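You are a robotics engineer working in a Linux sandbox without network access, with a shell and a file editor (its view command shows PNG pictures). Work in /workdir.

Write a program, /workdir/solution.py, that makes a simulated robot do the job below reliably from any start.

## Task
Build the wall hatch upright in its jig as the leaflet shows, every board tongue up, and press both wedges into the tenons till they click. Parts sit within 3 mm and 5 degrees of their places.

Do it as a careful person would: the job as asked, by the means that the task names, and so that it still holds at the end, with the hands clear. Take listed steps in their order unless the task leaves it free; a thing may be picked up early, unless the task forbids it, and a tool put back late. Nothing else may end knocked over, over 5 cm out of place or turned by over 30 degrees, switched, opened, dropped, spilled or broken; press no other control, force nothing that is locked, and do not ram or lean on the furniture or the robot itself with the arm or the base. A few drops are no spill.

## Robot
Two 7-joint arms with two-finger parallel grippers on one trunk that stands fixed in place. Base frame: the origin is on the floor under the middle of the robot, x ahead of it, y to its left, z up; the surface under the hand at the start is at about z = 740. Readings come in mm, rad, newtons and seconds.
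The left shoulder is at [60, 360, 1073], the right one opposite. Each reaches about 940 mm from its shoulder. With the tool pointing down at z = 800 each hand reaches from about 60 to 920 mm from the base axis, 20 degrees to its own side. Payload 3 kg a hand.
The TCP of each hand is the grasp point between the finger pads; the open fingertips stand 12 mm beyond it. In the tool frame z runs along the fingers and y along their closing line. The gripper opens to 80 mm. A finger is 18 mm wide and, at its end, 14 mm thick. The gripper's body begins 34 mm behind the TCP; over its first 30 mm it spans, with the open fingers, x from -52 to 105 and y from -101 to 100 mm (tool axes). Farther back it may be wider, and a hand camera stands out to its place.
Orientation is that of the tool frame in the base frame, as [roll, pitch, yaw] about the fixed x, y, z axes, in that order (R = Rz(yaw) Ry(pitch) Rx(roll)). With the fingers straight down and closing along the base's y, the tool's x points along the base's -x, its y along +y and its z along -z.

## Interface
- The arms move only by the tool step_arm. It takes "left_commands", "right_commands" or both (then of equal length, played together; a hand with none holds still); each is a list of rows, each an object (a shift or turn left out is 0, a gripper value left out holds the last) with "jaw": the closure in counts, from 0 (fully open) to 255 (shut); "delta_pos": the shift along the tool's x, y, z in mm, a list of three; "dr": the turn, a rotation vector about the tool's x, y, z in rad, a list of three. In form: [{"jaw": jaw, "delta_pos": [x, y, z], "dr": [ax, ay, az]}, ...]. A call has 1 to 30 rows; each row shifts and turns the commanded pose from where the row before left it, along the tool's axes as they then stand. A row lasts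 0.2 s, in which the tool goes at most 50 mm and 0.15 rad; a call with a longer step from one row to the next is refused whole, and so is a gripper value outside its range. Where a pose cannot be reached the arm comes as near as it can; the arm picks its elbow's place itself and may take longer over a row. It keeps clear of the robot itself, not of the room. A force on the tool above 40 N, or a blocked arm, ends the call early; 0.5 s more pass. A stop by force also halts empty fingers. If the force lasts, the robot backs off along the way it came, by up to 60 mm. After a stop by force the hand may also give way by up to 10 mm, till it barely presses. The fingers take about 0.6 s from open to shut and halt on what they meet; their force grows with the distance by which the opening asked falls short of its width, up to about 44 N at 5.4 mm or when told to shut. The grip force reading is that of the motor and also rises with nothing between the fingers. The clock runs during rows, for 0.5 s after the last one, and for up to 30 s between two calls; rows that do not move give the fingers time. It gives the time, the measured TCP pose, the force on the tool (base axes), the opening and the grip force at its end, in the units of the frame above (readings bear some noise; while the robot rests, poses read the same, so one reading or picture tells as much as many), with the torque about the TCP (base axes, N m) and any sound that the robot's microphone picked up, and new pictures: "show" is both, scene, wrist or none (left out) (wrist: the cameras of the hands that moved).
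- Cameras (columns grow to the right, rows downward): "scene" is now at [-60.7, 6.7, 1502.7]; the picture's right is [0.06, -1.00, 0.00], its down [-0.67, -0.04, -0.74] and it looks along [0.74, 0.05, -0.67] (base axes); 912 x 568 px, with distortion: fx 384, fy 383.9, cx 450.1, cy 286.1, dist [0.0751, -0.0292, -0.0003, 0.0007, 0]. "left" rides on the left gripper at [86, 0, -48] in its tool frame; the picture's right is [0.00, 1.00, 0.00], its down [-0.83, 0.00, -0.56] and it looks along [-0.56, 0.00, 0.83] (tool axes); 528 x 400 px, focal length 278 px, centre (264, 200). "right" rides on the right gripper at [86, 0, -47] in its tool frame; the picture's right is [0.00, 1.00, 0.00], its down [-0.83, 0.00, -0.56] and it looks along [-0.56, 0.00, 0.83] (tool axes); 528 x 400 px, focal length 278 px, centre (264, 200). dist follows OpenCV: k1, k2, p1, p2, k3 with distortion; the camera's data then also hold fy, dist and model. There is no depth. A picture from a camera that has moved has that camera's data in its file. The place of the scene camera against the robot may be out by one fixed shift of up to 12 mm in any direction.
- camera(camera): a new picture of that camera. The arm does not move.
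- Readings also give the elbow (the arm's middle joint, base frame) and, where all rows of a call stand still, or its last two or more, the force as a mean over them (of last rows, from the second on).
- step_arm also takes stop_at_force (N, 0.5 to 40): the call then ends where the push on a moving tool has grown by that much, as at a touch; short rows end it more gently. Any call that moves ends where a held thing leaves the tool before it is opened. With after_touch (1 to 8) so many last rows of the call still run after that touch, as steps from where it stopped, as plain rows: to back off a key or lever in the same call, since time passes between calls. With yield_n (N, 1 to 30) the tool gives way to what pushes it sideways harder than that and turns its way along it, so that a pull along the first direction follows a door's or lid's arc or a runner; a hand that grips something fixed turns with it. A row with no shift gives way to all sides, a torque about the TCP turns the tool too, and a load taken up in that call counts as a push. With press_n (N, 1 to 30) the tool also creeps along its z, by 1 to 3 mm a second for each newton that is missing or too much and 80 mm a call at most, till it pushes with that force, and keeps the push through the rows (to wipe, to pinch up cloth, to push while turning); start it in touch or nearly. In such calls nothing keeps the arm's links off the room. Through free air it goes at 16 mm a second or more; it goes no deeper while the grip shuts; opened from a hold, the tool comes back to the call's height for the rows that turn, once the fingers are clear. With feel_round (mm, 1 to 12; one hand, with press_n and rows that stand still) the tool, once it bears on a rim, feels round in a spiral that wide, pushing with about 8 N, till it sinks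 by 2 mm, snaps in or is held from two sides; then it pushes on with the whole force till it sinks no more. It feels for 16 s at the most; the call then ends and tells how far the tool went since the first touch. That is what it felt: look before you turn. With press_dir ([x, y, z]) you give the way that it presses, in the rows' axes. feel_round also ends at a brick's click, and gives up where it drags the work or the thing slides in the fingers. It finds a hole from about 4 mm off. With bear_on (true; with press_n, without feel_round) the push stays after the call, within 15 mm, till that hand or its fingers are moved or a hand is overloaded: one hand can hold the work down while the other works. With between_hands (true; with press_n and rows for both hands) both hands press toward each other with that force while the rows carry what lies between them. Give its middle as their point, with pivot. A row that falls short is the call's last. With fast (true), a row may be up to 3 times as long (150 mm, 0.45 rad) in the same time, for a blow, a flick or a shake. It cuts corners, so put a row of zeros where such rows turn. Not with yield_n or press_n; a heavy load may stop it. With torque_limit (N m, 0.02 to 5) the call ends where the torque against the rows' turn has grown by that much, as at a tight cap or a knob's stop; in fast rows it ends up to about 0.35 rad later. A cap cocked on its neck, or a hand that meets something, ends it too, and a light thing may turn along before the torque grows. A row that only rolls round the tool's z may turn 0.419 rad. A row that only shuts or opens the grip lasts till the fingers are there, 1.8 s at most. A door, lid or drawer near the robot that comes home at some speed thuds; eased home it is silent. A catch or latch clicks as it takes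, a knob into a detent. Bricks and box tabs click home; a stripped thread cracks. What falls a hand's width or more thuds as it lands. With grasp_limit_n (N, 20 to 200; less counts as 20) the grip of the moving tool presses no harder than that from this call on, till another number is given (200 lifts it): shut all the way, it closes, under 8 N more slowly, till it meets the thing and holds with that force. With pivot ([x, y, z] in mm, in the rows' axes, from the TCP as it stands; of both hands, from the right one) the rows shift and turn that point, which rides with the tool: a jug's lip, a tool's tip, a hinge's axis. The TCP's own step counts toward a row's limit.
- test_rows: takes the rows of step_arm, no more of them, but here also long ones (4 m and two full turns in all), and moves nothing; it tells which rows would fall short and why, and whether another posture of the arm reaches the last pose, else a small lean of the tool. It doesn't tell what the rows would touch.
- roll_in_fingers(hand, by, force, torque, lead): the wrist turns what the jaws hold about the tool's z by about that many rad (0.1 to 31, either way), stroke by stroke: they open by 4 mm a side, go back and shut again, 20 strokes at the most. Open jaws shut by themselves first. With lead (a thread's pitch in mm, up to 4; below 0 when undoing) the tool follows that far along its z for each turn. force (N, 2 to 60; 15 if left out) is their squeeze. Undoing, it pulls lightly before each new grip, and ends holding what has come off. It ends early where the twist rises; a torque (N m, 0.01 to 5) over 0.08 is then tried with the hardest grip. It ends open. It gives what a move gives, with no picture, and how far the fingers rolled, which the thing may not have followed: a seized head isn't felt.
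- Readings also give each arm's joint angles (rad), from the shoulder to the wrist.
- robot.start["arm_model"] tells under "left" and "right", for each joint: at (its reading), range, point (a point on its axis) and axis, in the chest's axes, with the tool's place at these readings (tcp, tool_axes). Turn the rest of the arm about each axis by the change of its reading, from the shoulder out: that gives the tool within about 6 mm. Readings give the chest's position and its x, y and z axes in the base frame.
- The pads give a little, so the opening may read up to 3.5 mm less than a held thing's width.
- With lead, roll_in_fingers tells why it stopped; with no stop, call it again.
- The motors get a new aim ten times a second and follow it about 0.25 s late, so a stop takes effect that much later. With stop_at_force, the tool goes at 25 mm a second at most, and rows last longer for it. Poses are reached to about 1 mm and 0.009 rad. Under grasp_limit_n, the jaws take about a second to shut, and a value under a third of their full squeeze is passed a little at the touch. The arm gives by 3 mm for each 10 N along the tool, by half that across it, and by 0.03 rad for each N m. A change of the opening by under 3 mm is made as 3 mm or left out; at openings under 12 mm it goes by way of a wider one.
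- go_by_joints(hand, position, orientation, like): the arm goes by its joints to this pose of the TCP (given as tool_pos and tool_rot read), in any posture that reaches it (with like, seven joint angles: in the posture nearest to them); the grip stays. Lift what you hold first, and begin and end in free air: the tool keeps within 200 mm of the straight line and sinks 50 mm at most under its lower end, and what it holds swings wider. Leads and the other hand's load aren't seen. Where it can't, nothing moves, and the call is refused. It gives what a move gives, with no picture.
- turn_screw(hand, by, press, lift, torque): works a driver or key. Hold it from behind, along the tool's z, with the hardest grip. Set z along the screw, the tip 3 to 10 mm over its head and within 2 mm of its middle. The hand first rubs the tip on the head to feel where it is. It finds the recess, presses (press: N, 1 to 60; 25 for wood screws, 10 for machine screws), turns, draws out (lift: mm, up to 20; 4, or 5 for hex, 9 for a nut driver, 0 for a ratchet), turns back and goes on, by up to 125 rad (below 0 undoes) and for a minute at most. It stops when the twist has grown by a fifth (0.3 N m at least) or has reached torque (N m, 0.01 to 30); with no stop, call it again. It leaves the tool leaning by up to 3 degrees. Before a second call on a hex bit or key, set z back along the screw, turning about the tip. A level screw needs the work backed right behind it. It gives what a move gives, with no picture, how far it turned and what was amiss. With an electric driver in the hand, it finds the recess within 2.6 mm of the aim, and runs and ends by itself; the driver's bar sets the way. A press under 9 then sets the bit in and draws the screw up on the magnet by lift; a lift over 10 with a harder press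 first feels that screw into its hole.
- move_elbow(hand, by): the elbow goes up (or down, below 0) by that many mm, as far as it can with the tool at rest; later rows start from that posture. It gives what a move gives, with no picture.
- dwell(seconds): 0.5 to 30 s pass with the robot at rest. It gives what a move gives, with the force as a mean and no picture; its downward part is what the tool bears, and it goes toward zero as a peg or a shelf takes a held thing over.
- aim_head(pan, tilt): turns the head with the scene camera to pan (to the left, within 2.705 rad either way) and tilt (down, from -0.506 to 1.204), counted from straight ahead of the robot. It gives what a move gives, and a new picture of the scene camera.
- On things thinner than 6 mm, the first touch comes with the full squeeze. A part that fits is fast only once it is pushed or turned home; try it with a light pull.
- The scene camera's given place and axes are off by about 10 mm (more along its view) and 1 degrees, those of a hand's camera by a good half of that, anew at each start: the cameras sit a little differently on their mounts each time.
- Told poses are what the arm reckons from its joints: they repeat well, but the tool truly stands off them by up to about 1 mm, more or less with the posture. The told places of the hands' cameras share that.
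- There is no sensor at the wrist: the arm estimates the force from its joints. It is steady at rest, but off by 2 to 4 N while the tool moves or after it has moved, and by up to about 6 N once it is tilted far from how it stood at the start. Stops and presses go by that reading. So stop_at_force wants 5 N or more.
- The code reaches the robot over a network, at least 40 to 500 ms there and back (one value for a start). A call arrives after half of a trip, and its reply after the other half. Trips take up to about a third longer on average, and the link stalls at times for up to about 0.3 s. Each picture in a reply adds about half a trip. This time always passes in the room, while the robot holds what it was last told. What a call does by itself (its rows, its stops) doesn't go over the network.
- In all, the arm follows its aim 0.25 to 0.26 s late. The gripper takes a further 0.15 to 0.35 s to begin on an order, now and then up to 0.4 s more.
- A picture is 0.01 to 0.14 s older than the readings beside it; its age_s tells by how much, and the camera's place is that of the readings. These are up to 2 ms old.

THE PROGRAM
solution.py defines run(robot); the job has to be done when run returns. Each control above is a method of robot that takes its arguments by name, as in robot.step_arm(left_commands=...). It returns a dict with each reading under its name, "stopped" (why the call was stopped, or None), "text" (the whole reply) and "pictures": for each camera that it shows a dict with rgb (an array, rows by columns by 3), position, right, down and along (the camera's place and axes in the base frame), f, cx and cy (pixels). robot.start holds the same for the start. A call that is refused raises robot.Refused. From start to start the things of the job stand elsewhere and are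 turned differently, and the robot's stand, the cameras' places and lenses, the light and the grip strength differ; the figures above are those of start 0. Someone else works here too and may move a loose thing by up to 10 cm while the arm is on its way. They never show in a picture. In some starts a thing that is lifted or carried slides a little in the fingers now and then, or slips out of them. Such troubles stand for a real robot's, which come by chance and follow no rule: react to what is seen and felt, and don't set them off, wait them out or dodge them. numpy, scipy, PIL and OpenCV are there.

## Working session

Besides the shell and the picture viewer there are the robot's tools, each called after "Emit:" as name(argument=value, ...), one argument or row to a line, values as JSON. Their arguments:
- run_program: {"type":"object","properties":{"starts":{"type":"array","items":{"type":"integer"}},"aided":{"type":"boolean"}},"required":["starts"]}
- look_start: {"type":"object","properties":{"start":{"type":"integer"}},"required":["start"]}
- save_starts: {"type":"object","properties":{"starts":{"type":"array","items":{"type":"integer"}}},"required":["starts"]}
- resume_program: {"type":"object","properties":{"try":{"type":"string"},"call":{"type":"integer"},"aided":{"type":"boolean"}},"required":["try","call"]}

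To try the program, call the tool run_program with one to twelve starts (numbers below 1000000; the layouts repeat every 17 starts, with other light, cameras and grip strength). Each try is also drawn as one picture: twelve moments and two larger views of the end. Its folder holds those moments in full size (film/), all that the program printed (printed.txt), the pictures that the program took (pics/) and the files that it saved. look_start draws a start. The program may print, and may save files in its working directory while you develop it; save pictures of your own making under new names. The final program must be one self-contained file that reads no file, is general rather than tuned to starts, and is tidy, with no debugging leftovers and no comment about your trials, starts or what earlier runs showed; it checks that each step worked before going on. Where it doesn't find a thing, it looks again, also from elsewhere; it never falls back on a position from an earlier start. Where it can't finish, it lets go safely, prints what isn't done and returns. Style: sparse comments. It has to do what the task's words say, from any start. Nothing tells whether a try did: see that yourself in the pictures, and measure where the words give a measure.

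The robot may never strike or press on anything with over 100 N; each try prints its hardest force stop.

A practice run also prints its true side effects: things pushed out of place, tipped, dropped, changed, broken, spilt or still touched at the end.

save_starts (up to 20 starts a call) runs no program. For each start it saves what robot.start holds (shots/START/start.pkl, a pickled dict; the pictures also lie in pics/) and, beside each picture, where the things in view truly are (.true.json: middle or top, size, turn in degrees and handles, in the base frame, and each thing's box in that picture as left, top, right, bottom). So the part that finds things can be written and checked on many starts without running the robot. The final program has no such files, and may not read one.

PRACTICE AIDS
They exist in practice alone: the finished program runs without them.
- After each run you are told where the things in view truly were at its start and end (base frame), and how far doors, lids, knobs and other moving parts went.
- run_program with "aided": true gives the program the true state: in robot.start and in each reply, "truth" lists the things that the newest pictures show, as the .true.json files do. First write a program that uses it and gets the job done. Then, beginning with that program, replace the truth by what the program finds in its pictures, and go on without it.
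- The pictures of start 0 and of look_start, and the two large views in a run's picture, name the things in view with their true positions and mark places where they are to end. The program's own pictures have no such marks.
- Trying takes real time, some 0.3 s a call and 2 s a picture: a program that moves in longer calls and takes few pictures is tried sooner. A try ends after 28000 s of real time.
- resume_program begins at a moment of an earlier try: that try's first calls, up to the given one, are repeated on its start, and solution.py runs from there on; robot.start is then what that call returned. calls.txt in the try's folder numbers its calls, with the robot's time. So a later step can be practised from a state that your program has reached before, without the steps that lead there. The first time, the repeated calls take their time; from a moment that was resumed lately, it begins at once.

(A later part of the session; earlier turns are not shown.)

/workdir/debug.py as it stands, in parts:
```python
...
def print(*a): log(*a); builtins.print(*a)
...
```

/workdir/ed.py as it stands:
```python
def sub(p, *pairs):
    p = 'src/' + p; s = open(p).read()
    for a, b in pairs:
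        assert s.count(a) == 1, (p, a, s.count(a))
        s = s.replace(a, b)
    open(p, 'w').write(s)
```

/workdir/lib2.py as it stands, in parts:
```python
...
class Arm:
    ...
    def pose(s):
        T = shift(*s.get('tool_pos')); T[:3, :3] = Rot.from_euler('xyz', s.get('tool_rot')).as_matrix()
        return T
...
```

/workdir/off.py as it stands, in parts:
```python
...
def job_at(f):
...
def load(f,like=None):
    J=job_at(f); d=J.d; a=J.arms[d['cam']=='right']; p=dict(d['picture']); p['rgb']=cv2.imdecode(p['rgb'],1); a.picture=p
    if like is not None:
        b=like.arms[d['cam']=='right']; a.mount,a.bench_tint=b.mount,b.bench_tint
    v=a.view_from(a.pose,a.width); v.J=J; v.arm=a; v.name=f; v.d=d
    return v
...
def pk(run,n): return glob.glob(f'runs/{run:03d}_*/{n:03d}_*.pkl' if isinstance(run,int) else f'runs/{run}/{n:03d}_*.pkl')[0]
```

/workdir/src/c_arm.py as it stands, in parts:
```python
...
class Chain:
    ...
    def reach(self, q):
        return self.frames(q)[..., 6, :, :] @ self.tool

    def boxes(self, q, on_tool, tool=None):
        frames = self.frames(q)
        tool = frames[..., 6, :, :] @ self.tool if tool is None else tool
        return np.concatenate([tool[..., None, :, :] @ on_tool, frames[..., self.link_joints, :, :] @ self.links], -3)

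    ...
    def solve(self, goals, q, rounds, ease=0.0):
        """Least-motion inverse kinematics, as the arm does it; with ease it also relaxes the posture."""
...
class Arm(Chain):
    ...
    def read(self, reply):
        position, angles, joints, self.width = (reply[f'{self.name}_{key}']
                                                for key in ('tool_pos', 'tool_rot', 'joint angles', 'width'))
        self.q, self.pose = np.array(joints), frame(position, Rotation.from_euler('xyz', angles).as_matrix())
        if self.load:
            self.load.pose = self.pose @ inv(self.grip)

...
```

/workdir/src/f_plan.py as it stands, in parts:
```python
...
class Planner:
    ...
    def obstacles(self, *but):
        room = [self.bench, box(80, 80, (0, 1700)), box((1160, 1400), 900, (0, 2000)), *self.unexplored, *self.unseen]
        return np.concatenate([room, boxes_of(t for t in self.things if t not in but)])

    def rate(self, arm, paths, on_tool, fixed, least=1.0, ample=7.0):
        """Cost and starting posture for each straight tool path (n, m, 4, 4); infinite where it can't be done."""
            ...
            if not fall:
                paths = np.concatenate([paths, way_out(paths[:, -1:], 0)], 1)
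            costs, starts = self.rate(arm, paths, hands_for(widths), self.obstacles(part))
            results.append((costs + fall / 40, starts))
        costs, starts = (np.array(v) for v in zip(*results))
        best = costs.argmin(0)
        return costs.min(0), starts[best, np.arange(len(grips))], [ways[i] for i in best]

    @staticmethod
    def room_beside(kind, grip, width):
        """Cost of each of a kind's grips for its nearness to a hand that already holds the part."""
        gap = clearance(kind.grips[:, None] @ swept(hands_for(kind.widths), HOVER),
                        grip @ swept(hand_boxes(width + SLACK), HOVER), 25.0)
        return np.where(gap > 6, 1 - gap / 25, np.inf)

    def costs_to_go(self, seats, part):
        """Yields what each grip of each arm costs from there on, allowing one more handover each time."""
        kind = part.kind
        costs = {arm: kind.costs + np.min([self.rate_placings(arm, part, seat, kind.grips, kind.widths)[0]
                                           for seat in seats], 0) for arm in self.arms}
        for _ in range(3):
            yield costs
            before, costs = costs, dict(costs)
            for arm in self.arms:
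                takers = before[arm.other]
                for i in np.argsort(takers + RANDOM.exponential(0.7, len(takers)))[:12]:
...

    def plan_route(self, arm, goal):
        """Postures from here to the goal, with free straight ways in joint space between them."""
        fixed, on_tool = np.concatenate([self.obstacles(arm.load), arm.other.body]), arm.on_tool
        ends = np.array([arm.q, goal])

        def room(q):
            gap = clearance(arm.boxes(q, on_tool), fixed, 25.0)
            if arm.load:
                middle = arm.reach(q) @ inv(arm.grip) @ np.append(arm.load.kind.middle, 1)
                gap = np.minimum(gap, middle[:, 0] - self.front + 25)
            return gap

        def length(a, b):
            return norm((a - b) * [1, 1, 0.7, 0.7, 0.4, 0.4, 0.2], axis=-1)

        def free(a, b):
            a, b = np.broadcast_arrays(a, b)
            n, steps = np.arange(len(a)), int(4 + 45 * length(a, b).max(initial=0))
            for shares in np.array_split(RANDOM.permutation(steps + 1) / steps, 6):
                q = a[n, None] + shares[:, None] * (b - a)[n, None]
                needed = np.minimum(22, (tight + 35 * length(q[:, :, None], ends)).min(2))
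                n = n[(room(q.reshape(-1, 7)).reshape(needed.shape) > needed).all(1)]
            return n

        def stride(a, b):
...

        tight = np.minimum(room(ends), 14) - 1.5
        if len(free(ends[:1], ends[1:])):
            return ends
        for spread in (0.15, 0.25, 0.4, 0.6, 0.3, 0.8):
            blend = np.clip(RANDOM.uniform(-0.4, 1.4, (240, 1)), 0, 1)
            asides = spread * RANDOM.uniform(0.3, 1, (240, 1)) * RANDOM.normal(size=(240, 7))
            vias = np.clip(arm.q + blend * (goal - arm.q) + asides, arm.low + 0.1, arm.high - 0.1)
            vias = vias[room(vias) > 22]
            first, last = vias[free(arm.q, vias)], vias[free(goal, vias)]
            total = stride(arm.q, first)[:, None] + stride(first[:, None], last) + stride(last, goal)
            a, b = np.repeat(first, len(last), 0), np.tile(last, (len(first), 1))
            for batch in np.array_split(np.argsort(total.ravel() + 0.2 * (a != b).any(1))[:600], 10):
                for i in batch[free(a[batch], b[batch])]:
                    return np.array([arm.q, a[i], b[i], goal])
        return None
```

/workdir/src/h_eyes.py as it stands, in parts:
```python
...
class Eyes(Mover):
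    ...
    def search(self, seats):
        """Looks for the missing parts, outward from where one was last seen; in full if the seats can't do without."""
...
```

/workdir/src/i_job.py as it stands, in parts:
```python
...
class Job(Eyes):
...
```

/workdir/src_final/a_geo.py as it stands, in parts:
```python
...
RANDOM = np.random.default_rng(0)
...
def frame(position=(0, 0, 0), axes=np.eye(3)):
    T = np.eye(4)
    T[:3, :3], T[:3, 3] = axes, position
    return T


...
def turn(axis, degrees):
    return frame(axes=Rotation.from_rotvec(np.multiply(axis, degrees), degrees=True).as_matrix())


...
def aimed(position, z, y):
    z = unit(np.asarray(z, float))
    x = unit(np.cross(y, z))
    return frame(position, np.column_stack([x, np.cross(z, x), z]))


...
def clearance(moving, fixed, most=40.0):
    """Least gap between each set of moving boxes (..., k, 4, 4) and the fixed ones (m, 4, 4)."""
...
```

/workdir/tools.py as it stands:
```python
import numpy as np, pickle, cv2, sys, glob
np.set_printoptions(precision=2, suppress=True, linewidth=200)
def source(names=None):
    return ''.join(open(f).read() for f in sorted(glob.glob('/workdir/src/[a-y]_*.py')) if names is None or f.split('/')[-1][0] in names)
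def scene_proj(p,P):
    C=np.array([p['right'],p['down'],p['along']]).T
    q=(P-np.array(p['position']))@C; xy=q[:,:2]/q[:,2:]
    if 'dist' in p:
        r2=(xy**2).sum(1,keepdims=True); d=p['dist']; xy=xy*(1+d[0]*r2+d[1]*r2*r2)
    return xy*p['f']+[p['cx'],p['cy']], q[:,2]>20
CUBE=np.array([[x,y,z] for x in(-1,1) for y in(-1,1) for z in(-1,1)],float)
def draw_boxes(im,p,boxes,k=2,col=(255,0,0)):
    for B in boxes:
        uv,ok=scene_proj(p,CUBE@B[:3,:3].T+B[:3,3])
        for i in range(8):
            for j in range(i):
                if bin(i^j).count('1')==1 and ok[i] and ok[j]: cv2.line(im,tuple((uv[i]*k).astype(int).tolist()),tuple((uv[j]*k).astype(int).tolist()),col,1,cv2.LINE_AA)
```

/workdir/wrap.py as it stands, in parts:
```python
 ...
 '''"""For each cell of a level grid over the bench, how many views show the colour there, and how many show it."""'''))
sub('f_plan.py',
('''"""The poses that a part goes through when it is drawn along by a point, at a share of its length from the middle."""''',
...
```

View /workdir/v/a.png

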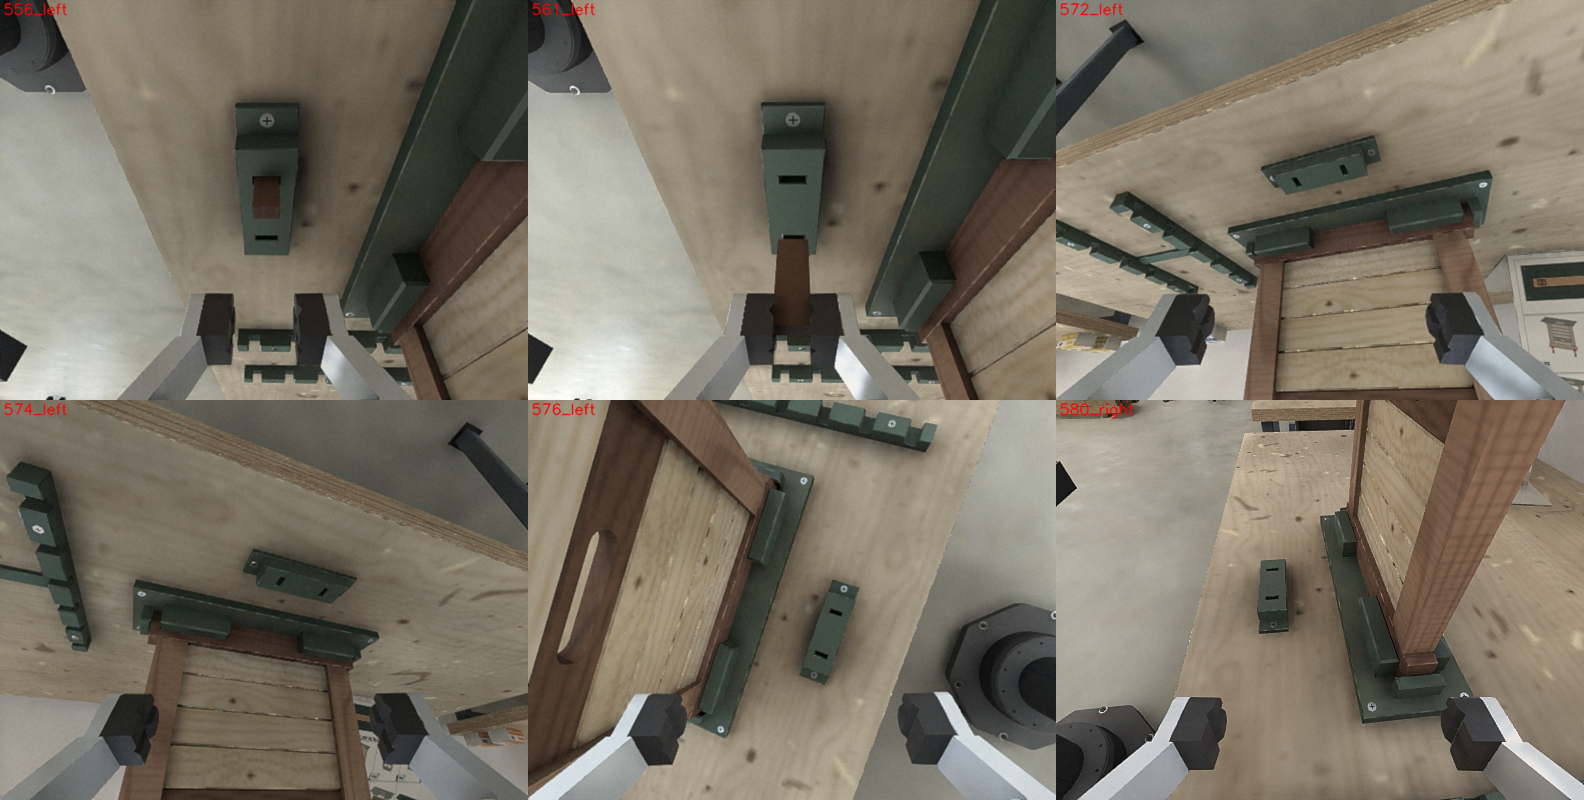

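```bash
cd /workdir; cat fake.py | head -70; echo ----; cat t56.py | head -40; echo ----; for r in runs/03[39]_* runs/04[12]_*; do awk -v r=$r '/^> [0-9]* insert .* wedge/{p=1; printf "%s %s: ", substr(r,6), $2; next} /^> [0-9]* measure/{if(p) print ""; p=0} p&&/go_b/{printf "%s%s%s%s ", $3,$5,$6,$7}' $r/log.txt | head -2; done | cut -c1-220
```

```text
# kinematic stand-in of the robot, for offline checks of the planner
from tools import *
import time, json, warnings
exec(source('abcef'))
LYING = np.array([[0, 0, 1., 0], [0, -1, 0, 0], [1, 0, 0, 0], [0, 0, 0, 1]])
KIND={'tongued rail':TONGUED_RAIL,'grooved rail':GROOVED_RAIL,'grooved stile':STILE,'pale hatch board':PALE_BOARD,'slotted hatch board':SLOTTED_BOARD,'tenon wedge':WEDGE}
def from_truth(t):
    k=KIND[t['name']]; x,y,z=t['centre']
    if k is STILE: return Thing(k,shift(x,y,753)@turn(Z,t['yaw']+90)@LYING@shift(0,0,-110.5))
    return Thing(k,shift(x,y,t['foot_top_z'][0])@turn(Z,t['yaw']+90))
class Fake:
    class Refused(Exception): pass
    def __init__(s,n):
        s.n=n; s.start=pickle.load(open(f'shots/{n}/start.pkl','rb')); s.state={k:v for k,v in s.start.items() if k not in('pictures','arm_model')}; s.state['stopped']=None
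        s.ch={a:Chain(s.start,a) for a in('left','right')}; s.calls=0; s.job=None
        for a in s.ch: s.put(a,np.array(s.start[a+'_joint angles']))
    def put(s,a,q):
        T=s.ch[a].reach(q); s.state[a+'_joint angles']=q; s.state[a+'_tool_pos']=T[:3,3]
        with warnings.catch_warnings():
            warnings.simplefilter('ignore'); s.state[a+'_tool_rot']=Rotation.from_matrix(T[:3,:3]).as_euler('xyz')
    def step_arm(s,left_commands=None,right_commands=None,**kw):
        s.calls+=1; extra={}
        for a,rows in(('left',left_commands),('right',right_commands)):
            if not rows: continue
            assert len(rows)<=30,len(rows)
            q=np.array(s.state[a+'_joint angles']); T=s.ch[a].reach(q)
            for r in rows:
                T=T@twist(np.r_[r.get('delta_pos',[0,0,0]),r.get('dr',[0,0,0])])
                q,ok=s.ch[a].solve(T[None],q[None],8); q=q[0]
                if not ok[0]: extra['out of reach']=1; print('OUT OF REACH',a,T[:3,3])
                if 'jaw' in r:
                    w=80*(1-r['jaw']/255)
                    if w<1:
                        w=0
                        for t in s.job.things[1:]:
                            G=inv(t.pose)@T; d=norm(t.kind.grips[:,:3,3]-G[:3,3],axis=1)+20*(1-abs(t.kind.grips[:,:3,1]@G[:3,1]))
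                            if d.min()<4: w=t.kind.widths[d.argmin()]-.4
                    s.state[a+'_width']=w
            s.put(a,q)
        return dict(s.state,**extra)
    def go_by_joints(s,hand,position,orientation,like):
        s.calls+=1; T=frame(position,Rotation.from_euler('xyz',orientation).as_matrix())
        q,ok=s.ch[hand].solve(T[None],np.array(like)[None],8); assert ok[0]; s.put(hand,q[0]); return dict(s.state)
class Eyes(Mover):
    def __init__(self, robot):
        super().__init__(robot); self.robot = robot; robot.job=self
    def survey(self):
        self.jig = Thing(JIG, shift(785, 0, 752))
        self.things = [self.jig] + [from_truth(t) for t in json.load(open(f'shots/{self.robot.n}/pics/000_scene.true.json'))['things'] if t['name'] in KIND]
        self.fixtures = [box((625, 915), (-381, -359), (740, 758)), box((625, 915), (-251, -229), (740, 758)), box((645, 675), 60, (740, 758.5))]
    def check_pick(self, arm, part): print(round(time.time()-t0),self.robot.calls,'pick',part.kind.name,arm.name,part.middle)
    def search(self, part): raise SystemExit('search')
    def junction(self, part, supports):
        c = CUBE
        own = np.concatenate([carry(B, c) for B in part.boxes]); own = own[own[:, 2] < own[:, 2].min() + 40]
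        sup = np.concatenate([carry(B, c) for s in supports for B in s.boxes])
        return np.concatenate([own, sup[norm(sup[:, None] - own, axis=2).min(1) < 65]])
    def measure(self, arm, supports): print(round(time.time()-t0),self.robot.calls,'   measure',arm.name,arm.pose[:3,3],arm.pose[:3,2],arm.pose[:3,0],'cam',(arm.other.pose@arm.other.mount)[:3,3])
    def check_seat(self, seat, part, arm): pass
    def wedge_test(self,*a): pass
exec(source('h'))
if __name__=='__main__':
    for n in map(int,sys.argv[1:]):
        t0=time.time(); r=Fake(n); J=Job(r); J.build(); print('done',n,r.calls,time.time()-t0)
----
from rp import *
import re
# the seat test of find_missing on logged searches, for every kind; truth from the aided runs
for f in sorted(glob.glob(sys.argv[1])):
    run=f.split('/')[1]; on=False; groups=[]
    for l in open(f):
        if l.startswith('>'):
            on='look_round' in l
            if on: groups.append([])
        m=re.match(r'\s*(\d+) shot',l)
        if on and m: groups[-1].append(int(m[1]))
    for g in groups[:30]:
        if len(g)<2: continue
        J=job_at(pk(run,g[0])); vs=[load(pk(run,n)) for n in g]
        step=next(st for st in J.steps if any(s.name not in J.placed for s in st))
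        for seat in step:
            if seat.name in J.placed: continue
            mid=carry(seat.place(),seat.kind.middle)
            if not any(v.shows(mid[None],HAND[:0])[0] for v in vs): continue
            filled=any(norm(mid-u['centre'])<8 for v in vs for u in v.d['truth'] or [])
            t=Thing(seat.kind,seat.place()); fit(vs,[t],[Doubt(PLAY_IN_SEAT,(t,t.pose))],J.things,tries=6); e=evidence(vs,t,J.things)
            new=tops_stack(vs,t,J.things) if t.kind in BOARDS else e.proves(t.kind)
            u=Thing(seat.kind,seat.place()); refit(vs,u,J.things); e2=evidence(vs,u,J.things)
            old=e2.proves(u.kind) or u.kind in BOARDS and e2.odds>100 and e2.colour>.7
            print('filled' if filled else 'empty',seat.kind.name.split()[-1],'old',int(old),'new',int(new),run,g[0],'%d %.2f %.2f %.2f'%e,flush=True)
----
033_start104 643: l[627.4,271.9,1059.0] l[502.1,429.6,1070.3] r[630.3,105.5,960.0] r[660.8,132.7,1179.1] r[784.4,-116.8,1094.5] 
033_start104 672: r[688.5,-302.3,1111.5] r[502.0,-430.3,1070.7] l[651.2,-34.3,892.4] l[630.6,-7.1,1110.9] l[784.5,115.3,1094.0] 
033_start106 561: r[637.3,102.0,926.5] r[647.3,132.8,1107.8] r[784.8,-116.6,1094.9] 
033_start106 620: l[630.4,87.9,916.2] l[627.8,10.9,1150.9] l[787.1,113.6,1095.7] 
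033_start108 702: l[643.3,-80.2,961.5] l[661.0,53.6,1093.6] l[739.1,77.9,1100.1] l[785.0,114.6,1094.1] 
033_start108 815: l[693.2,301.7,1133.4] l[501.7,429.5,1069.8] r[607.5,97.9,967.1] r[720.0,14.2,1113.1] r[785.1,-115.1,1095.0] 
033_start110 622: r[614.2,87.6,958.3] r[691.0,94.7,1114.4] r[784.8,-116.6,1094.6] 
033_start110 749: r[687.3,-304.5,1128.0] r[501.4,-430.1,1070.2] l[618.1,-58.4,946.5] l[658.6,-137.1,1097.9] l[784.7,114.8,1094.4] 
033_start115 593: r[613.2,45.7,888.9] r[627.3,131.8,1260.9] r[784.8,-117.6,1094.9] 
033_start115 710: l[639.2,36.3,907.4] l[626.8,93.5,1205.6] l[728.5,96.1,1173.3] l[784.1,115.4,1096.1] 
033_start116 732: r[619.7,79.4,952.6] r[650.8,87.4,1099.2] r[783.9,-117.3,1094.5] 
033_start116 863: r[684.9,-305.0,1129.1] r[497.8,-429.8,1070.3] l[617.3,-29.4,880.8] l[641.0,-140.8,1139.9] l[783.9,113.8,1094.3] 
033_start5004 808: r[610.3,141.1,1001.8] r[761.9,-51.6,1144.8] r[784.5,-116.1,1094.8] 
033_start5004 998: r[691.0,-310.1,1130.7] r[501.9,-429.9,1070.1] l[610.3,-44.7,977.2] l[732.1,151.6,1168.5] l[785.2,116.2,1093.9] 
039_start110 586: r[639.8,112.4,983.9] r[776.3,-52.6,1240.7] r[785.9,-114.5,1093.2] 
039_start110 622: r[688.3,-305.3,1128.4] r[502.3,-430.4,1069.9] l[615.7,-128.4,952.6] l[741.8,3.9,1241.2] l[785.0,113.6,1092.6] 
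039_start111 551: r[615.5,-0.1,981.2] r[653.8,193.2,1162.8] r[784.6,-117.1,1094.0] 
039_start111 594: l[625.9,77.3,980.8] l[668.6,133.1,1032.1] l[633.5,167.6,1142.2] l[786.1,114.5,1093.8] 
039_start113 580: r[618.9,102.5,876.4] r[647.3,65.5,1096.6] r[784.7,-115.2,1093.6] 
039_start113 689: r[610.3,163.4,918.5] r[622.5,44.8,1172.8] r[786.8,-116.7,1095.2] 
039_start117 1057: r[615.4,164.8,1000.8] r[746.5,-6.7,1142.3] r[784.4,-116.0,1095.2] 
039_start117 1104: r[688.8,-303.6,1130.4] r[501.8,-430.2,1071.0] l[612.2,-38.8,915.9] l[652.9,-97.7,1163.4] l[785.8,115.2,1093.4] 
039_start118 705: r[700.2,-279.7,1105.4] r[501.5,-430.0,1070.0] l[604.9,-75.8,976.3] l[745.3,61.3,1123.4] l[784.5,116.1,1093.9] 
039_start118 757: r[628.4,-130.2,917.2] r[738.6,-58.3,1229.7] r[648.4,-83.1,1611.0] r[785.5,-116.4,1095.0] 
039_start5004 631: l[605.1,-152.0,1098.4] l[687.0,-8.1,1084.3] l[786.4,116.5,1093.3] 
039_start5004 741: l[687.4,305.7,1129.0] l[501.8,430.5,1069.9] r[642.2,34.9,881.4] r[620.6,128.0,1112.4] r[785.2,-115.5,1094.1] 
041_start113 604: l[613.3,-55.3,888.9] l[642.9,-88.1,1142.0] l[785.6,114.9,1093.6] 
041_start113 629: l[690.0,297.7,1110.8] l[502.0,430.2,1070.6] r[614.1,171.3,943.2] r[627.2,247.4,1219.7] r[784.5,-116.9,1094.2] 
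042_start113 603: l[620.9,-71.6,891.7] l[626.7,-188.0,1176.1] l[786.3,116.1,1092.4] 
042_start113 738: l[639.0,6.7,1007.1] l[728.2,6.6,1123.8] l[786.1,116.3,1095.1] 
```

```bash
cd /workdir; cat rp.py; python - <<'E'
from ed import sub
sub('f_plan.py',('''    def plan_route(self, arm, goal):
        """Postures from here to the goal, with free straight ways in joint space between them."""
        fixed, on_tool = np.concatenate([self.obstacles(arm.load), arm.other.body]), arm.on_tool
        ends = np.array([arm.q, goal])

        def room(q):
            gap = clearance(arm.boxes(q, on_tool), fixed, 25.0)
            if arm.load:
                middle = arm.reach(q) @ inv(arm.grip) @ np.append(arm.load.kind.middle, 1)
                gap = np.minimum(gap, middle[:, 0] - self.front + 25)
            return gap
''','''    def plan_route(self, arm, goal):
        """Postures from here to the goal. A load is carried well back from the bench's edge, where that can be done."""
        route = self.route_beyond(arm, goal, self.front + 60)
        return self.route_beyond(arm, goal, self.front) if route is None and arm.load else route

    def route_beyond(self, arm, goal, brink):
        """Postures with free straight ways in joint space between them, which keep a load beyond x = brink."""
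        fixed, on_tool = np.concatenate([self.obstacles(arm.load), arm.other.body]), arm.on_tool
        ends = np.array([arm.q, goal])

        def room(q):
            gap = clearance(arm.boxes(q, on_tool), fixed, 25.0)
            if arm.load:
                x = arm.reach(np.concatenate([ends, q]))[:, 0] @ inv(arm.grip) @ np.append(arm.load.kind.middle, 1)
                gap = np.minimum(gap, 22 + x[2:] - min(brink, *x[:2] - 8))
            return gap
'''))
E
cat > t60.py <<'E'
from rp import *
import re,time
for f in sorted(glob.glob(sys.argv[1])):
    run=f.split('/')[1]; L=open(f).read().split('\n'); shot=None
    for i,l in enumerate(L):
        m=re.match(r'\s*(\d+) shot',l)
        if m: shot=int(m[1])
        m=re.match(r'> (\d+) (insert|hand_over) (left|right) (.*)',l)
        if not m or int(m[1])!=shot or not re.search(sys.argv[2],m[4]): continue
        qs=[]
        for k in L[i+1:]:
            if k.startswith(('>','!!')): break
            if ' go_b ' in k and k.split()[2]==m[3][0]: qs.append(np.array(re.findall(r'\[([^\]]*)\]',k)[2].split(),float))
        if not qs or k.startswith('!!'): continue
        try: J=job_at(pk(run,shot))
        except Exception as e: continue
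        arm=J.arms[m[3]=='right']
        if not arm.load: continue
        o=arm.other; pose=aimed((J.front-110,430*o.side,J.table+330),-Z,Y); c,s=J.rate(o,pose[None,None],o.on_tool,J.obstacles()); o.q,o.pose=s[0],pose
        J.unseen=[]; out=[]
        for brink in (J.front,J.front+60):
            t=time.process_time(); r=J.route_beyond(arm,qs[-1],brink) if brink>J.front else Job.old(J,arm,qs[-1]); t=time.process_time()-t
            if r is None: out.append('none %.1fs'%t+' '*30); continue
            q=np.concatenate([np.linspace(a,b,20) for a,b in zip(r,r[1:])]); p=(arm.reach(q)@inv(arm.grip)@np.append(arm.load.kind.middle,1))[:,:3]
            out.append('x %3.0f-%3.0f y%4.0f z%5.0f way %4.0f j %.1f %.1fs'%(p[:,0].min(),p[:,0].max(),abs(p[:,1]).max(),p[:,2].max(),norm(np.diff(p,axis=0),axis=1).sum(),abs(np.diff(q,axis=0)).max(1).sum(),t))
        print(run[4:].ljust(10),shot,m[2][:4],arm.load.kind.name[:9].ljust(9),'front %.0f'%J.front,*out,sep=' | ',flush=True)
E
python - <<'E'
s=open('/workdir/src_bak10/f_plan.py').read(); s=s[s.index('    def plan_route'):].replace('plan_route','old')
t=open('/workdir/t60.py').read().replace('import re,time\n','import re,time\nclass Old:\n'+s+'Job.old=Old.old\n'); open('/workdir/t60.py','w').write(t)
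E
export OMP_NUM_THREADS=1 OPENBLAS_NUM_THREADS=1; timeout 200 python t60.py 'runs/033_*/log.txt' wedge
```

```text
from off import *
# replay of a run of the final build from its pics
class Replay:
    def __init__(s,run):
        s.M={int(os.path.basename(f).split('_')[0]):f for f in sorted(glob.glob(f'runs/{run}/pics/*.png')) if 'scene' not in f and '/000_' not in f}
        r=R(); r.start=pickle.load(open('shots/0/start.pkl','rb')); s.J=J=Job(r)
        s.NOM={a.name:a.mount.copy() for a in J.arms}
        for a in J.arms:
            ns=[n for n in s.M if a.name in s.M[n]][:5]; views=[s.view(n) for n in ns]
            a.bench_tint=bench_tint(views[0],740)
            for v in views: v.bench_tint=a.bench_tint
            jig=find_fixture(views,JIG,[],740)
            fit(views,[jig],[Doubt(((6,6,1),(0,0,2)),(jig,jig.pose)),Doubt((7,.6),*((v,v.pose) for v in views))]+[Doubt((.5,.1),(v,v.tool)) for v in views],[])
            m=np.mean([inv(v.tool)@v.pose for v in views],0); a.mount=aimed(m[:3,3],m[:3,2],m[:3,1]); J.jig=jig
        J.things=[J.jig]; s.seats=[x for st in J.steps for x in st]
    def view(s,n):
        f=s.M[n]; a=s.J.arms['right' in f]; p=json.load(open(f[:-3]+'json')); p['rgb']=cv2.imread(f)[...,::-1].copy(); tool=told_pose(p)@inv(s.NOM[a.name])
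        v=View(p,tool@a.mount,tool@hand_boxes(80)[:6],a.bench_tint); v.name=f'x/{n}____'; v.tool=tool; v.arm=a; return v
    def build(s,upto):
        J=s.J; J.things=[J.jig]; J.placed.clear()
        for x in s.seats[:upto]:
            t=Thing(x.kind,x.place()); J.things.append(t); J.placed[x.name]=t
start104   | 643 | inse | wedge     | front 612 | x 640-783 y 114 z 1125 way  484 j 2.1 1.5s | x 652-785 y 189 z 1176 way  788 j 1.9 1.0s
start104   | 672 | inse | wedge     | front 612 | x 612-785 y 137 z 1120 way  623 j 1.1 1.1s | none 2.1s                              
start106   | 561 | inse | wedge     | front 612 | x 647-785 y 117 z 1124 way  585 j 1.0 0.5s | none 2.5s                              
start106   | 620 | inse | wedge     | front 612 | x 614-788 y 131 z 1095 way  611 j 3.2 0.4s | none 2.1s                              
start108   | 702 | inse | wedge     | front 612 | x 642-784 y 113 z 1098 way  514 j 1.8 1.1s | x 653-786 y 116 z 1134 way  593 j 1.5 0.7s
start108   | 815 | inse | wedge     | front 612 | x 621-785 y 150 z 1107 way  604 j 0.8 0.4s | x 654-785 y 218 z 1162 way  838 j 1.9 1.7s
start110   | 622 | inse | wedge     | front 612 | x 613-784 y 118 z 1121 way  549 j 1.1 0.5s | none 2.4s                              
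start110   | 749 | inse | wedge     | front 612 | x 615-785 y 112 z 1117 way  581 j 1.4 0.9s | none 2.3s                              
start115   | 593 | inse | wedge     | front 612 | x 613-783 y 117 z 1097 way  443 j 1.3 0.4s | x 653-783 y 217 z 1430 way 1236 j 3.0 1.5s
start115   | 710 | inse | wedge     | front 612 | x 617-782 y 112 z 1165 way  605 j 1.3 0.9s | none 2.1s                              
start116   | 732 | inse | wedge     | front 608 | x 621-783 y 117 z 1129 way  561 j 1.1 0.9s | none 2.4s                              
start116   | 863 | inse | wedge     | front 608 | x 643-782 y 113 z 1114 way  449 j 1.9 2.2s | none 2.2s                              
start5004  | 808 | inse | wedge     | front 612 | x 628-785 y 145 z 1178 way  761 j 1.6 0.5s | none 2.4s                              
start5004  | 998 | inse | wedge     | front 612 | x 611-786 y 115 z 1109 way  539 j 1.2 0.4s | none 2.4s                              
```

```bash
cd /workdir; python - <<'E'
from ed import sub
sub('f_plan.py',('''    def route_beyond(self''','''    @staticmethod
    def rising(arm, goal, count):
        """Postures that have the tool somewhere above where it is, with the wrist leaning back."""
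        here, rise = arm.pose[:3, 3], max(arm.reach(goal)[2, 3] - arm.pose[2, 3], 0)
        tools = [frame(here + [x, 0, z]) @ turn(Y, -lean) @ frame(-here) @ arm.pose
                 for x, z, lean in RANDOM.uniform(0, [40, rise + 60, 25], (count, 3))]
        q, good = arm.solve(np.array(tools), np.tile(arm.q, (count, 1)), 8)
        return q[good & (q > arm.low + 0.1).all(1) & (q < arm.high - 0.1).all(1)]

    def route_beyond(self'''),
('''            vias = vias[room(vias) > 22]
''','''            vias = np.concatenate([vias, self.rising(arm, goal, 60)]) if arm.load else vias
            vias = vias[room(vias) > 22]
'''))
E
export OMP_NUM_THREADS=1 OPENBLAS_NUM_THREADS=1; (timeout 250 python t60.py 'runs/03[39]_*/log.txt' wedge > v/r1.txt &  timeout 250 python t60.py 'runs/033_start1*/log.txt' '^(?!.*wedge)' > v/r2.txt; wait); cat v/r1.txt; cat v/r2.txt
```

```text
start104   | 643 | inse | wedge     | front 612 | x 640-783 y 114 z 1125 way  484 j 2.1 1.4s | x 659-789 y 159 z 1151 way  725 j 2.1 2.3s
start104   | 672 | inse | wedge     | front 612 | x 613-785 y 199 z 1101 way  741 j 1.4 1.2s | none 3.0s                              
start106   | 561 | inse | wedge     | front 612 | x 616-785 y 152 z 1160 way  750 j 1.3 1.2s | none 3.1s                              
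start106   | 620 | inse | wedge     | front 612 | x 615-788 y 112 z 1125 way  651 j 3.2 0.5s | x 652-788 y 112 z 1128 way  568 j 4.6 1.8s
start108   | 702 | inse | wedge     | front 612 | x 645-784 y 113 z 1106 way  491 j 1.2 1.1s | x 660-791 y 262 z 1210 way  970 j 2.3 2.3s
start108   | 815 | inse | wedge     | front 612 | x 614-785 y 120 z 1208 way  758 j 1.1 0.6s | x 661-785 y 120 z 1089 way  420 j 1.8 3.2s
start110   | 622 | inse | wedge     | front 612 | x 619-784 y 118 z 1162 way  654 j 1.2 0.6s | x 660-840 y 273 z 1530 way 1529 j 3.2 3.4s
start110   | 749 | inse | wedge     | front 612 | x 616-785 y 188 z 1272 way  986 j 1.8 0.6s | none 4.3s                              
start115   | 593 | inse | wedge     | front 612 | x 633-783 y 135 z 1125 way  608 j 1.1 0.4s | none 3.6s                              
start115   | 710 | inse | wedge     | front 612 | x 613-782 y 112 z 1086 way  587 j 1.4 0.9s | none 3.7s                              
start116   | 732 | inse | wedge     | front 608 | x 618-783 y 167 z 1096 way  682 j 1.1 0.5s | none 3.8s                              
start116   | 863 | inse | wedge     | front 608 | x 606-782 y 113 z 1112 way  611 j 1.1 1.1s | none 3.4s                              
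start5004  | 808 | inse | wedge     | front 612 | x 644-785 y 119 z 1093 way  533 j 1.3 0.5s | x 660-785 y 130 z 1201 way  574 j 3.0 3.8s
start5004  | 998 | inse | wedge     | front 612 | x 617-786 y 133 z 1285 way  893 j 1.4 0.8s | none 3.3s                              
start110   | 586 | inse | wedge     | front 612 | x 622-785 y 160 z 1112 way  692 j 1.3 0.9s | none 3.6s                              
start110   | 622 | inse | wedge     | front 612 | x 625-786 y 215 z 1124 way  762 j 1.2 0.7s | x 660-786 y 117 z 1113 way  434 j 1.5 1.9s
start111   | 551 | inse | wedge     | front 612 | x 613-785 y 209 z 1105 way  702 j 1.3 0.5s | none 3.8s                              
start111   | 594 | inse | wedge     | front 612 | x 634-786 y 170 z 1092 way  627 j 1.0 0.6s | none 4.4s                              
start113   | 580 | inse | wedge     | front 612 | x 642-783 y 117 z 1112 way  521 j 1.1 0.4s | none 3.8s                              
start113   | 689 | inse | wedge     | front 612 | x 636-785 y 140 z 1170 way  617 j 0.9 0.6s | none 4.0s                              
start113   | 712 | inse | wedge     | front 612 | x 786-788 y 117 z 1074 way    6 j 0.0 0.0s | x 786-788 y 117 z 1074 way    6 j 0.0 0.0s
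start113   | 720 | inse | wedge     | front 612 | x 787-787 y 116 z 1076 way    3 j 0.0 0.0s | x 787-787 y 116 z 1076 way    3 j 0.0 0.0s
start113   | 728 | inse | wedge     | front 612 | x 786-786 y 116 z 1074 way    1 j 0.0 0.0s | x 786-786 y 116 z 1074 way    1 j 0.0 0.0s
start113   | 812 | inse | wedge     | front 612 | x 722-800 y 529 z 1085 way  542 j 1.4 1.0s | x 722-792 y 529 z 1092 way  530 j 1.3 1.3s
start113   | 829 | inse | wedge     | front 612 | x 786-788 y 118 z 1078 way    5 j 0.0 0.0s | x 786-788 y 118 z 1078 way    5 j 0.0 0.0s
start113   | 845 | inse | wedge     | front 612 | x 787-787 y 119 z 1076 way    3 j 0.0 0.0s | x 787-787 y 119 z 1076 way    3 j 0.0 0.0s
start113   | 932 | inse | wedge     | front 612 | x 787-814 y 452 z 1072 way  477 j 1.4 0.8s | x 776-814 y 452 z 1076 way  469 j 1.4 1.2s
start113   | 947 | inse | wedge     | front 612 | x 786-786 y 117 z 1074 way    5 j 0.0 0.0s | x 786-786 y 117 z 1074 way    5 j 0.0 0.0s
start113   | 1164 | inse | wedge     | front 612 | x 672-803 y 444 z 1080 way  480 j 3.1 1.2s | x 672-808 y 444 z 1080 way  488 j 3.2 1.6s
start113   | 1186 | inse | wedge     | front 612 | x 786-788 y 115 z 1074 way    4 j 0.0 0.0s | x 786-788 y 115 z 1074 way    4 j 0.0 0.0s
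start113   | 1208 | inse | wedge     | front 612 | x 786-790 y 114 z 1076 way    6 j 0.0 0.0s | x 786-790 y 114 z 1076 way    6 j 0.0 0.0s
start113   | 1230 | inse | wedge     | front 612 | x 786-787 y 110 z 1081 way    9 j 0.0 0.0s | x 786-787 y 110 z 1081 way    9 j 0.0 0.0s
start113   | 1324 | inse | wedge     | front 612 | x 704-803 y 432 z 1094 way  472 j 1.5 1.0s | x 705-787 y 432 z 1083 way  474 j 1.5 1.3s
start113   | 2712 | inse | wedge     | front 612 | x 784-787 y 117 z 1091 way   21 j 0.1 0.0s | x 784-787 y 117 z 1091 way   21 j 0.1 0.0s
start113   | 2757 | inse | wedge     | front 612 | x 655-797 y 436 z 1087 way  490 j 1.4 1.1s | x 655-803 y 436 z 1104 way  513 j 1.5 1.3s
start117   | 1057 | inse | wedge     | front 612 | x 610-785 y 117 z 1081 way  589 j 1.1 1.0s | none 3.5s                              
start117   | 1104 | inse | wedge     | front 612 | x 621-786 y 130 z 1084 way  585 j 1.1 0.6s | x 658-788 y 116 z 1218 way  629 j 2.2 2.9s
start118   | 705 | inse | wedge     | front 612 | x 622-786 y 181 z 1211 way  834 j 1.2 1.0s | none 3.8s                              
start118   | 757 | inse | wedge     | front 612 | x 621-785 y 150 z 1103 way  649 j 1.4 0.7s | none 4.2s                              
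start5004  | 631 | inse | wedge     | front 612 | x 609-787 y 157 z 1192 way  834 j 1.4 0.6s | x 660-787 y 117 z 1155 way  516 j 2.2 2.8s
start5004  | 741 | inse | wedge     | front 612 | x 615-784 y 113 z 1126 way  527 j 1.5 1.3s | x 653-784 y 113 z 1086 way  433 j 1.4 1.0s
start104   | 82 | inse | tongued r | front 612 | x 784-853 y 186 z  926 way  342 j 4.6 0.8s | x 784-824 y 186 z  920 way  322 j 4.6 1.0s
start104   | 116 | inse | stile     | front 612 | x 783-806 y 273 z  944 way  348 j 3.7 1.3s | x 783-801 y 273 z  947 way  262 j 3.5 1.8s
start104   | 147 | hand | stile     | front 612 | x 658-845 y 360 z 1139 way  805 j 2.5 3.2s | x 658-785 y 360 z 1100 way  674 j 2.5 5.4s
start104   | 163 | inse | stile     | front 612 | x 656-805 y 135 z  963 way  257 j 2.5 0.6s | x 657-796 y 113 z  967 way  236 j 2.4 0.8s
start104   | 172 | inse | stile     | front 612 | x 785-785 y 129 z  945 way   13 j 0.1 0.0s | x 785-785 y 129 z  945 way   13 j 0.1 0.0s
start104   | 198 | inse | pale boar | front 612 | x 693-779 y 304 z 1118 way  561 j 3.1 0.9s | x 693-765 y 304 z 1127 way  554 j 3.4 2.2s
start104   | 236 | inse | pale boar | front 612 | x 642-746 y 305 z 1065 way  595 j 3.0 0.9s | x 643-746 y 305 z 1047 way  511 j 3.0 2.4s
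start104   | 303 | inse | pale boar | front 612 | x 736-814 y 305 z 1122 way  597 j 3.3 0.7s | x 704-814 y 305 z 1053 way  557 j 3.5 2.2s
start104   | 375 | inse | pale boar | front 612 | x 748-818 y 304 z 1136 way  569 j 0.7 0.5s | x 748-812 y 304 z 1093 way  515 j 0.9 1.7s
start104   | 444 | inse | slotted b | front 612 | x 743-848 y 307 z 1146 way  606 j 3.6 1.4s | x 731-760 y 307 z 1039 way  531 j 3.8 1.0s
start104   | 484 | inse | pale boar | front 612 | x 733-839 y 305 z 1160 way  645 j 0.8 0.7s | x 747-860 y 305 z 1140 way  587 j 1.0 2.0s
start104   | 498 | inse | pale boar | front 612 | x 745-745 y   2 z 1023 way    1 j 0.0 0.0s | x 745-745 y   2 z 1023 way    1 j 0.0 0.0s
start104   | 537 | inse | grooved r | front 612 | x 780-870 y 454 z 1091 way  643 j 4.9 2.3s | x 780-835 y 454 z 1132 way  639 j 4.7 3.3s
start106   | 67 | inse | tongued r | front 612 | x 738-806 y 190 z  859 way  239 j 2.0 1.0s | x 738-795 y 190 z  835 way  214 j 1.8 1.5s
start106   | 119 | inse | stile     | front 612 | x 746-792 y 278 z  944 way  331 j 3.8 1.3s | x 746-800 y 298 z  944 way  306 j 3.6 1.7s
start106   | 153 | hand | stile     | front 612 | x 707-794 y 434 z 1137 way 1028 j 1.7 1.7s | x 707-794 y 350 z 1211 way  901 j 2.2 2.5s
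start106   | 169 | inse | stile     | front 612 | x 683-785 y 113 z  969 way  240 j 3.0 1.2s | x 701-793 y 116 z  972 way  198 j 2.9 1.4s
start106   | 207 | inse | pale boar | front 612 | x 624-746 y 307 z 1028 way  483 j 3.1 1.8s | x 689-749 y 307 z 1105 way  598 j 3.1 2.6s
start106   | 266 | inse | pale boar | front 612 | x 639-742 y 306 z 1022 way  427 j 3.0 0.7s | x 644-742 y 314 z 1060 way  511 j 3.2 2.6s
start106   | 311 | inse | pale boar | front 612 | x 746-798 y 309 z 1108 way  618 j 3.2 1.5s | x 730-804 y 309 z 1209 way  692 j 3.2 3.4s
start106   | 380 | inse | pale boar | front 612 | x 747-836 y 308 z 1111 way  587 j 0.9 0.7s | x 734-842 y 308 z 1084 way  580 j 0.9 3.1s
start106   | 443 | inse | slotted b | front 612 | x 652-745 y 307 z 1049 way  469 j 3.0 1.6s | x 704-746 y 307 z 1044 way  444 j 3.0 2.1s
start106   | 486 | inse | pale boar | front 612 | x 747-852 y 308 z 1131 way  554 j 1.1 0.8s | x 730-861 y 308 z 1083 way  572 j 0.9 2.4s
start106   | 522 | inse | grooved r | front 612 | x 758-851 y 459 z 1128 way  688 j 5.0 1.5s | x 759-789 y 422 z 1196 way  726 j 4.7 3.9s
start108   | 67 | inse | tongued r | front 612 | x 786-800 y 222 z  839 way  232 j 1.5 1.1s | x 786-805 y 222 z  834 way  230 j 1.4 1.5s
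start108   | 114 | inse | stile     | front 612 | x 769-798 y 357 z  940 way  333 j 2.8 1.4s | x 783-801 y 354 z  952 way  296 j 2.8 2.1s
start108   | 142 | hand | stile     | front 612 | x 693-852 y 277 z 1165 way  824 j 3.3 1.8s | x 693-846 y 312 z 1130 way  903 j 3.3 5.3s
start108   | 159 | inse | stile     | front 612 | x 693-785 y 237 z 1007 way  349 j 2.2 1.9s | x 693-785 y 194 z  984 way  304 j 2.2 2.2s
start108   | 196 | hand | pale boar | front 612 | x 620-724 y 444 z  999 way  778 j 2.6 1.3s | x 629-747 y 306 z 1104 way  721 j 3.3 2.7s
start108   | 213 | hand | pale boar | front 612 | x 633-653 y  72 z  969 way  156 j 1.7 0.0s | x 633-653 y  72 z  969 way  156 j 1.7 0.0s
start108   | 231 | inse | pale boar | front 612 | x 613-745 y  72 z 1090 way  358 j 1.7 1.9s | x 626-745 y  72 z 1111 way  355 j 1.7 2.4s
start108   | 291 | inse | pale boar | front 612 | x 614-745 y 305 z 1026 way  474 j 3.0 0.9s | x 644-745 y 305 z 1080 way  518 j 3.1 1.7s
start108   | 354 | inse | pale boar | front 612 | x 745-845 y 306 z 1232 way  751 j 3.5 0.9s | x 745-881 y 307 z 1141 way  637 j 3.3 2.4s
start108   | 425 | inse | pale boar | front 612 | x 745-830 y 304 z 1107 way  529 j 0.8 0.7s | x 745-855 y 304 z 1103 way  549 j 0.9 2.3s
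start108   | 487 | inse | slotted b | front 612 | x 745-770 y 329 z 1115 way  563 j 3.4 1.5s | x 731-746 y 304 z 1168 way  594 j 3.4 2.5s
start108   | 550 | inse | pale boar | front 612 | x 744-820 y 307 z 1094 way  523 j 1.2 1.5s | x 709-854 y 307 z 1125 way  652 j 1.4 2.2s
start108   | 593 | inse | grooved r | front 612 | x 766-810 y 427 z 1116 way  575 j 4.8 2.3s | x 777-806 y 428 z 1096 way  601 j 4.8 3.6s
start110   | 67 | inse | tongued r | front 612 | x 785-803 y 197 z  841 way  214 j 1.5 0.9s | x 785-800 y 197 z  825 way  206 j 1.5 1.3s
start110   | 99 | inse | stile     | front 612 | x 776-799 y 351 z  945 way  328 j 3.4 1.1s | x 776-817 y 351 z  949 way  327 j 3.4 1.9s
start110   | 126 | hand | stile     | front 612 | x 689-798 y 262 z 1109 way  715 j 2.9 1.4s | x 689-838 y 291 z 1142 way  732 j 3.0 3.1s
start110   | 142 | inse | stile     | front 612 | x 689-824 y 215 z  977 way  410 j 2.4 2.0s | x 689-830 y 234 z  999 way  463 j 2.4 2.7s
start110   | 179 | inse | pale boar | front 612 | x 694-821 y 308 z 1142 way  620 j 3.6 1.7s | x 680-744 y 306 z 1128 way  584 j 3.8 2.5s
start110   | 242 | inse | pale boar | front 612 | x 633-744 y 313 z 1026 way  526 j 3.3 1.3s | x 644-744 y 306 z 1069 way  465 j 3.0 1.2s
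start110   | 280 | inse | pale boar | front 612 | x 744-829 y 306 z 1141 way  624 j 3.3 0.9s | x 714-814 y 306 z 1055 way  537 j 3.8 3.6s
start110   | 350 | inse | pale boar | front 612 | x 749-850 y 306 z 1101 way  538 j 0.8 0.9s | x 749-846 y 306 z 1124 way  565 j 0.8 1.2s
start110   | 422 | inse | slotted b | front 612 | x 662-746 y 307 z 1081 way  612 j 3.1 1.7s | x 745-776 y 306 z 1167 way  593 j 3.3 2.1s
start110   | 467 | inse | pale boar | front 612 | x 739-858 y 306 z 1143 way  620 j 0.9 1.5s | x 744-864 y 306 z 1127 way  596 j 1.1 2.2s
start110   | 580 | inse | grooved r | front 612 | x 810-870 y 436 z 1213 way  498 j 3.6 0.0s | x 810-870 y 436 z 1213 way  498 j 3.6 0.0s
start113   | 87 | inse | tongued r | front 612 | x 748-789 y 192 z  846 way  214 j 1.7 1.2s | x 748-793 y 192 z  838 way  214 j 1.5 1.4s
start115   | 64 | inse | tongued r | front 612 | x 764-788 y 217 z  832 way  225 j 1.5 0.8s | x 764-801 y 217 z  846 way  237 j 1.5 1.0s
start115   | 115 | inse | stile     | front 612 | x 760-801 y 347 z  945 way  290 j 3.3 1.1s | x 761-817 y 347 z  945 way  326 j 3.3 1.3s
start115   | 144 | hand | stile     | front 612 | x 718-858 y 339 z 1142 way  810 j 2.1 1.2s | x 718-832 y 381 z 1109 way  922 j 2.3 1.3s
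start115   | 160 | inse | stile     | front 612 | x 719-787 y 111 z  960 way  241 j 3.2 1.1s | x 719-787 y 111 z 1056 way  326 j 3.1 1.4s
start115   | 223 | inse | pale boar | front 612 | x 694-755 y 308 z 1056 way  563 j 3.4 1.1s | x 695-746 y 305 z 1078 way  534 j 3.1 2.2s
start115   | 297 | inse | pale boar | front 612 | x 642-741 y 306 z 1040 way  464 j 3.0 0.9s | x 645-741 y 306 z 1035 way  488 j 3.0 1.2s
start115   | 365 | inse | pale boar | front 612 | x 745-805 y 305 z 1149 way  636 j 3.4 0.7s | x 691-794 y 324 z 1105 way  684 j 3.9 3.0s
start115   | 411 | inse | pale boar | front 612 | x 741-862 y 304 z 1144 way  639 j 0.7 0.7s | x 741-801 y 304 z 1160 way  613 j 0.9 2.9s
start115   | 453 | inse | slotted b | front 612 | x 628-744 y 306 z 1027 way  508 j 3.1 1.3s | x 731-753 y 306 z 1113 way  553 j 3.5 1.8s
start115   | 490 | inse | pale boar | front 612 | x 716-829 y 306 z 1118 way  557 j 1.0 0.5s | x 734-843 y 306 z 1119 way  626 j 0.9 2.1s
start115   | 556 | inse | grooved r | front 612 | x 732-757 y 433 z 1116 way  368 j 0.5 0.0s | x 732-757 y 433 z 1116 way  368 j 0.5 0.0s
start116   | 67 | inse | tongued r | front 608 | x 761-793 y 210 z  848 way  234 j 1.4 0.8s | x 761-796 y 210 z  830 way  227 j 1.5 1.3s
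start116   | 99 | inse | stile     | front 608 | x 762-794 y 282 z  970 way  302 j 3.4 1.1s | x 762-802 y 288 z  942 way  299 j 3.4 1.7s
start116   | 128 | hand | stile     | front 608 | x 712-812 y 366 z 1213 way  824 j 2.8 2.3s | x 684-812 y 387 z  920 way  412 j 2.7 2.1s
start116   | 145 | inse | stile     | front 608 | x 688-785 y 113 z  966 way  272 j 2.4 0.9s | x 688-785 y 113 z  968 way  271 j 2.6 0.8s
start116   | 179 | inse | pale boar | front 608 | x 619-743 y 307 z 1027 way  508 j 3.1 1.7s | x 693-769 y 307 z 1141 way  577 j 3.8 2.4s
start116   | 245 | inse | pale boar | front 608 | x 634-744 y 306 z 1026 way  480 j 3.2 1.9s | x 637-744 y 306 z 1026 way  488 j 3.0 1.1s
start116   | 287 | inse | pale boar | front 608 | x 743-824 y 309 z 1149 way  599 j 3.6 1.3s | x 707-796 y 309 z 1139 way  606 j 3.5 2.3s
start116   | 493 | hand | pale boar | front 608 | x 626-759 y 373 z  911 way  447 j 3.5 1.7s | x 646-758 y 373 z  914 way  368 j 3.5 2.4s
start116   | 512 | inse | pale boar | front 608 | x 632-745 y  64 z 1027 way  332 j 2.1 0.9s | x 643-745 y  66 z 1027 way  324 j 2.2 1.0s
start116   | 582 | inse | slotted b | front 608 | x 743-763 y 308 z 1137 way  569 j 3.5 1.6s | x 735-766 y 308 z 1075 way  541 j 3.5 2.1s
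start116   | 652 | inse | pale boar | front 608 | x 731-836 y 306 z 1088 way  576 j 0.9 0.7s | x 730-862 y 306 z 1117 way  632 j 1.1 2.2s
start116   | 693 | inse | grooved r | front 608 | x 727-857 y 437 z 1085 way  592 j 2.1 0.7s | x 727-845 y 437 z 1098 way  644 j 1.9 1.8s
```

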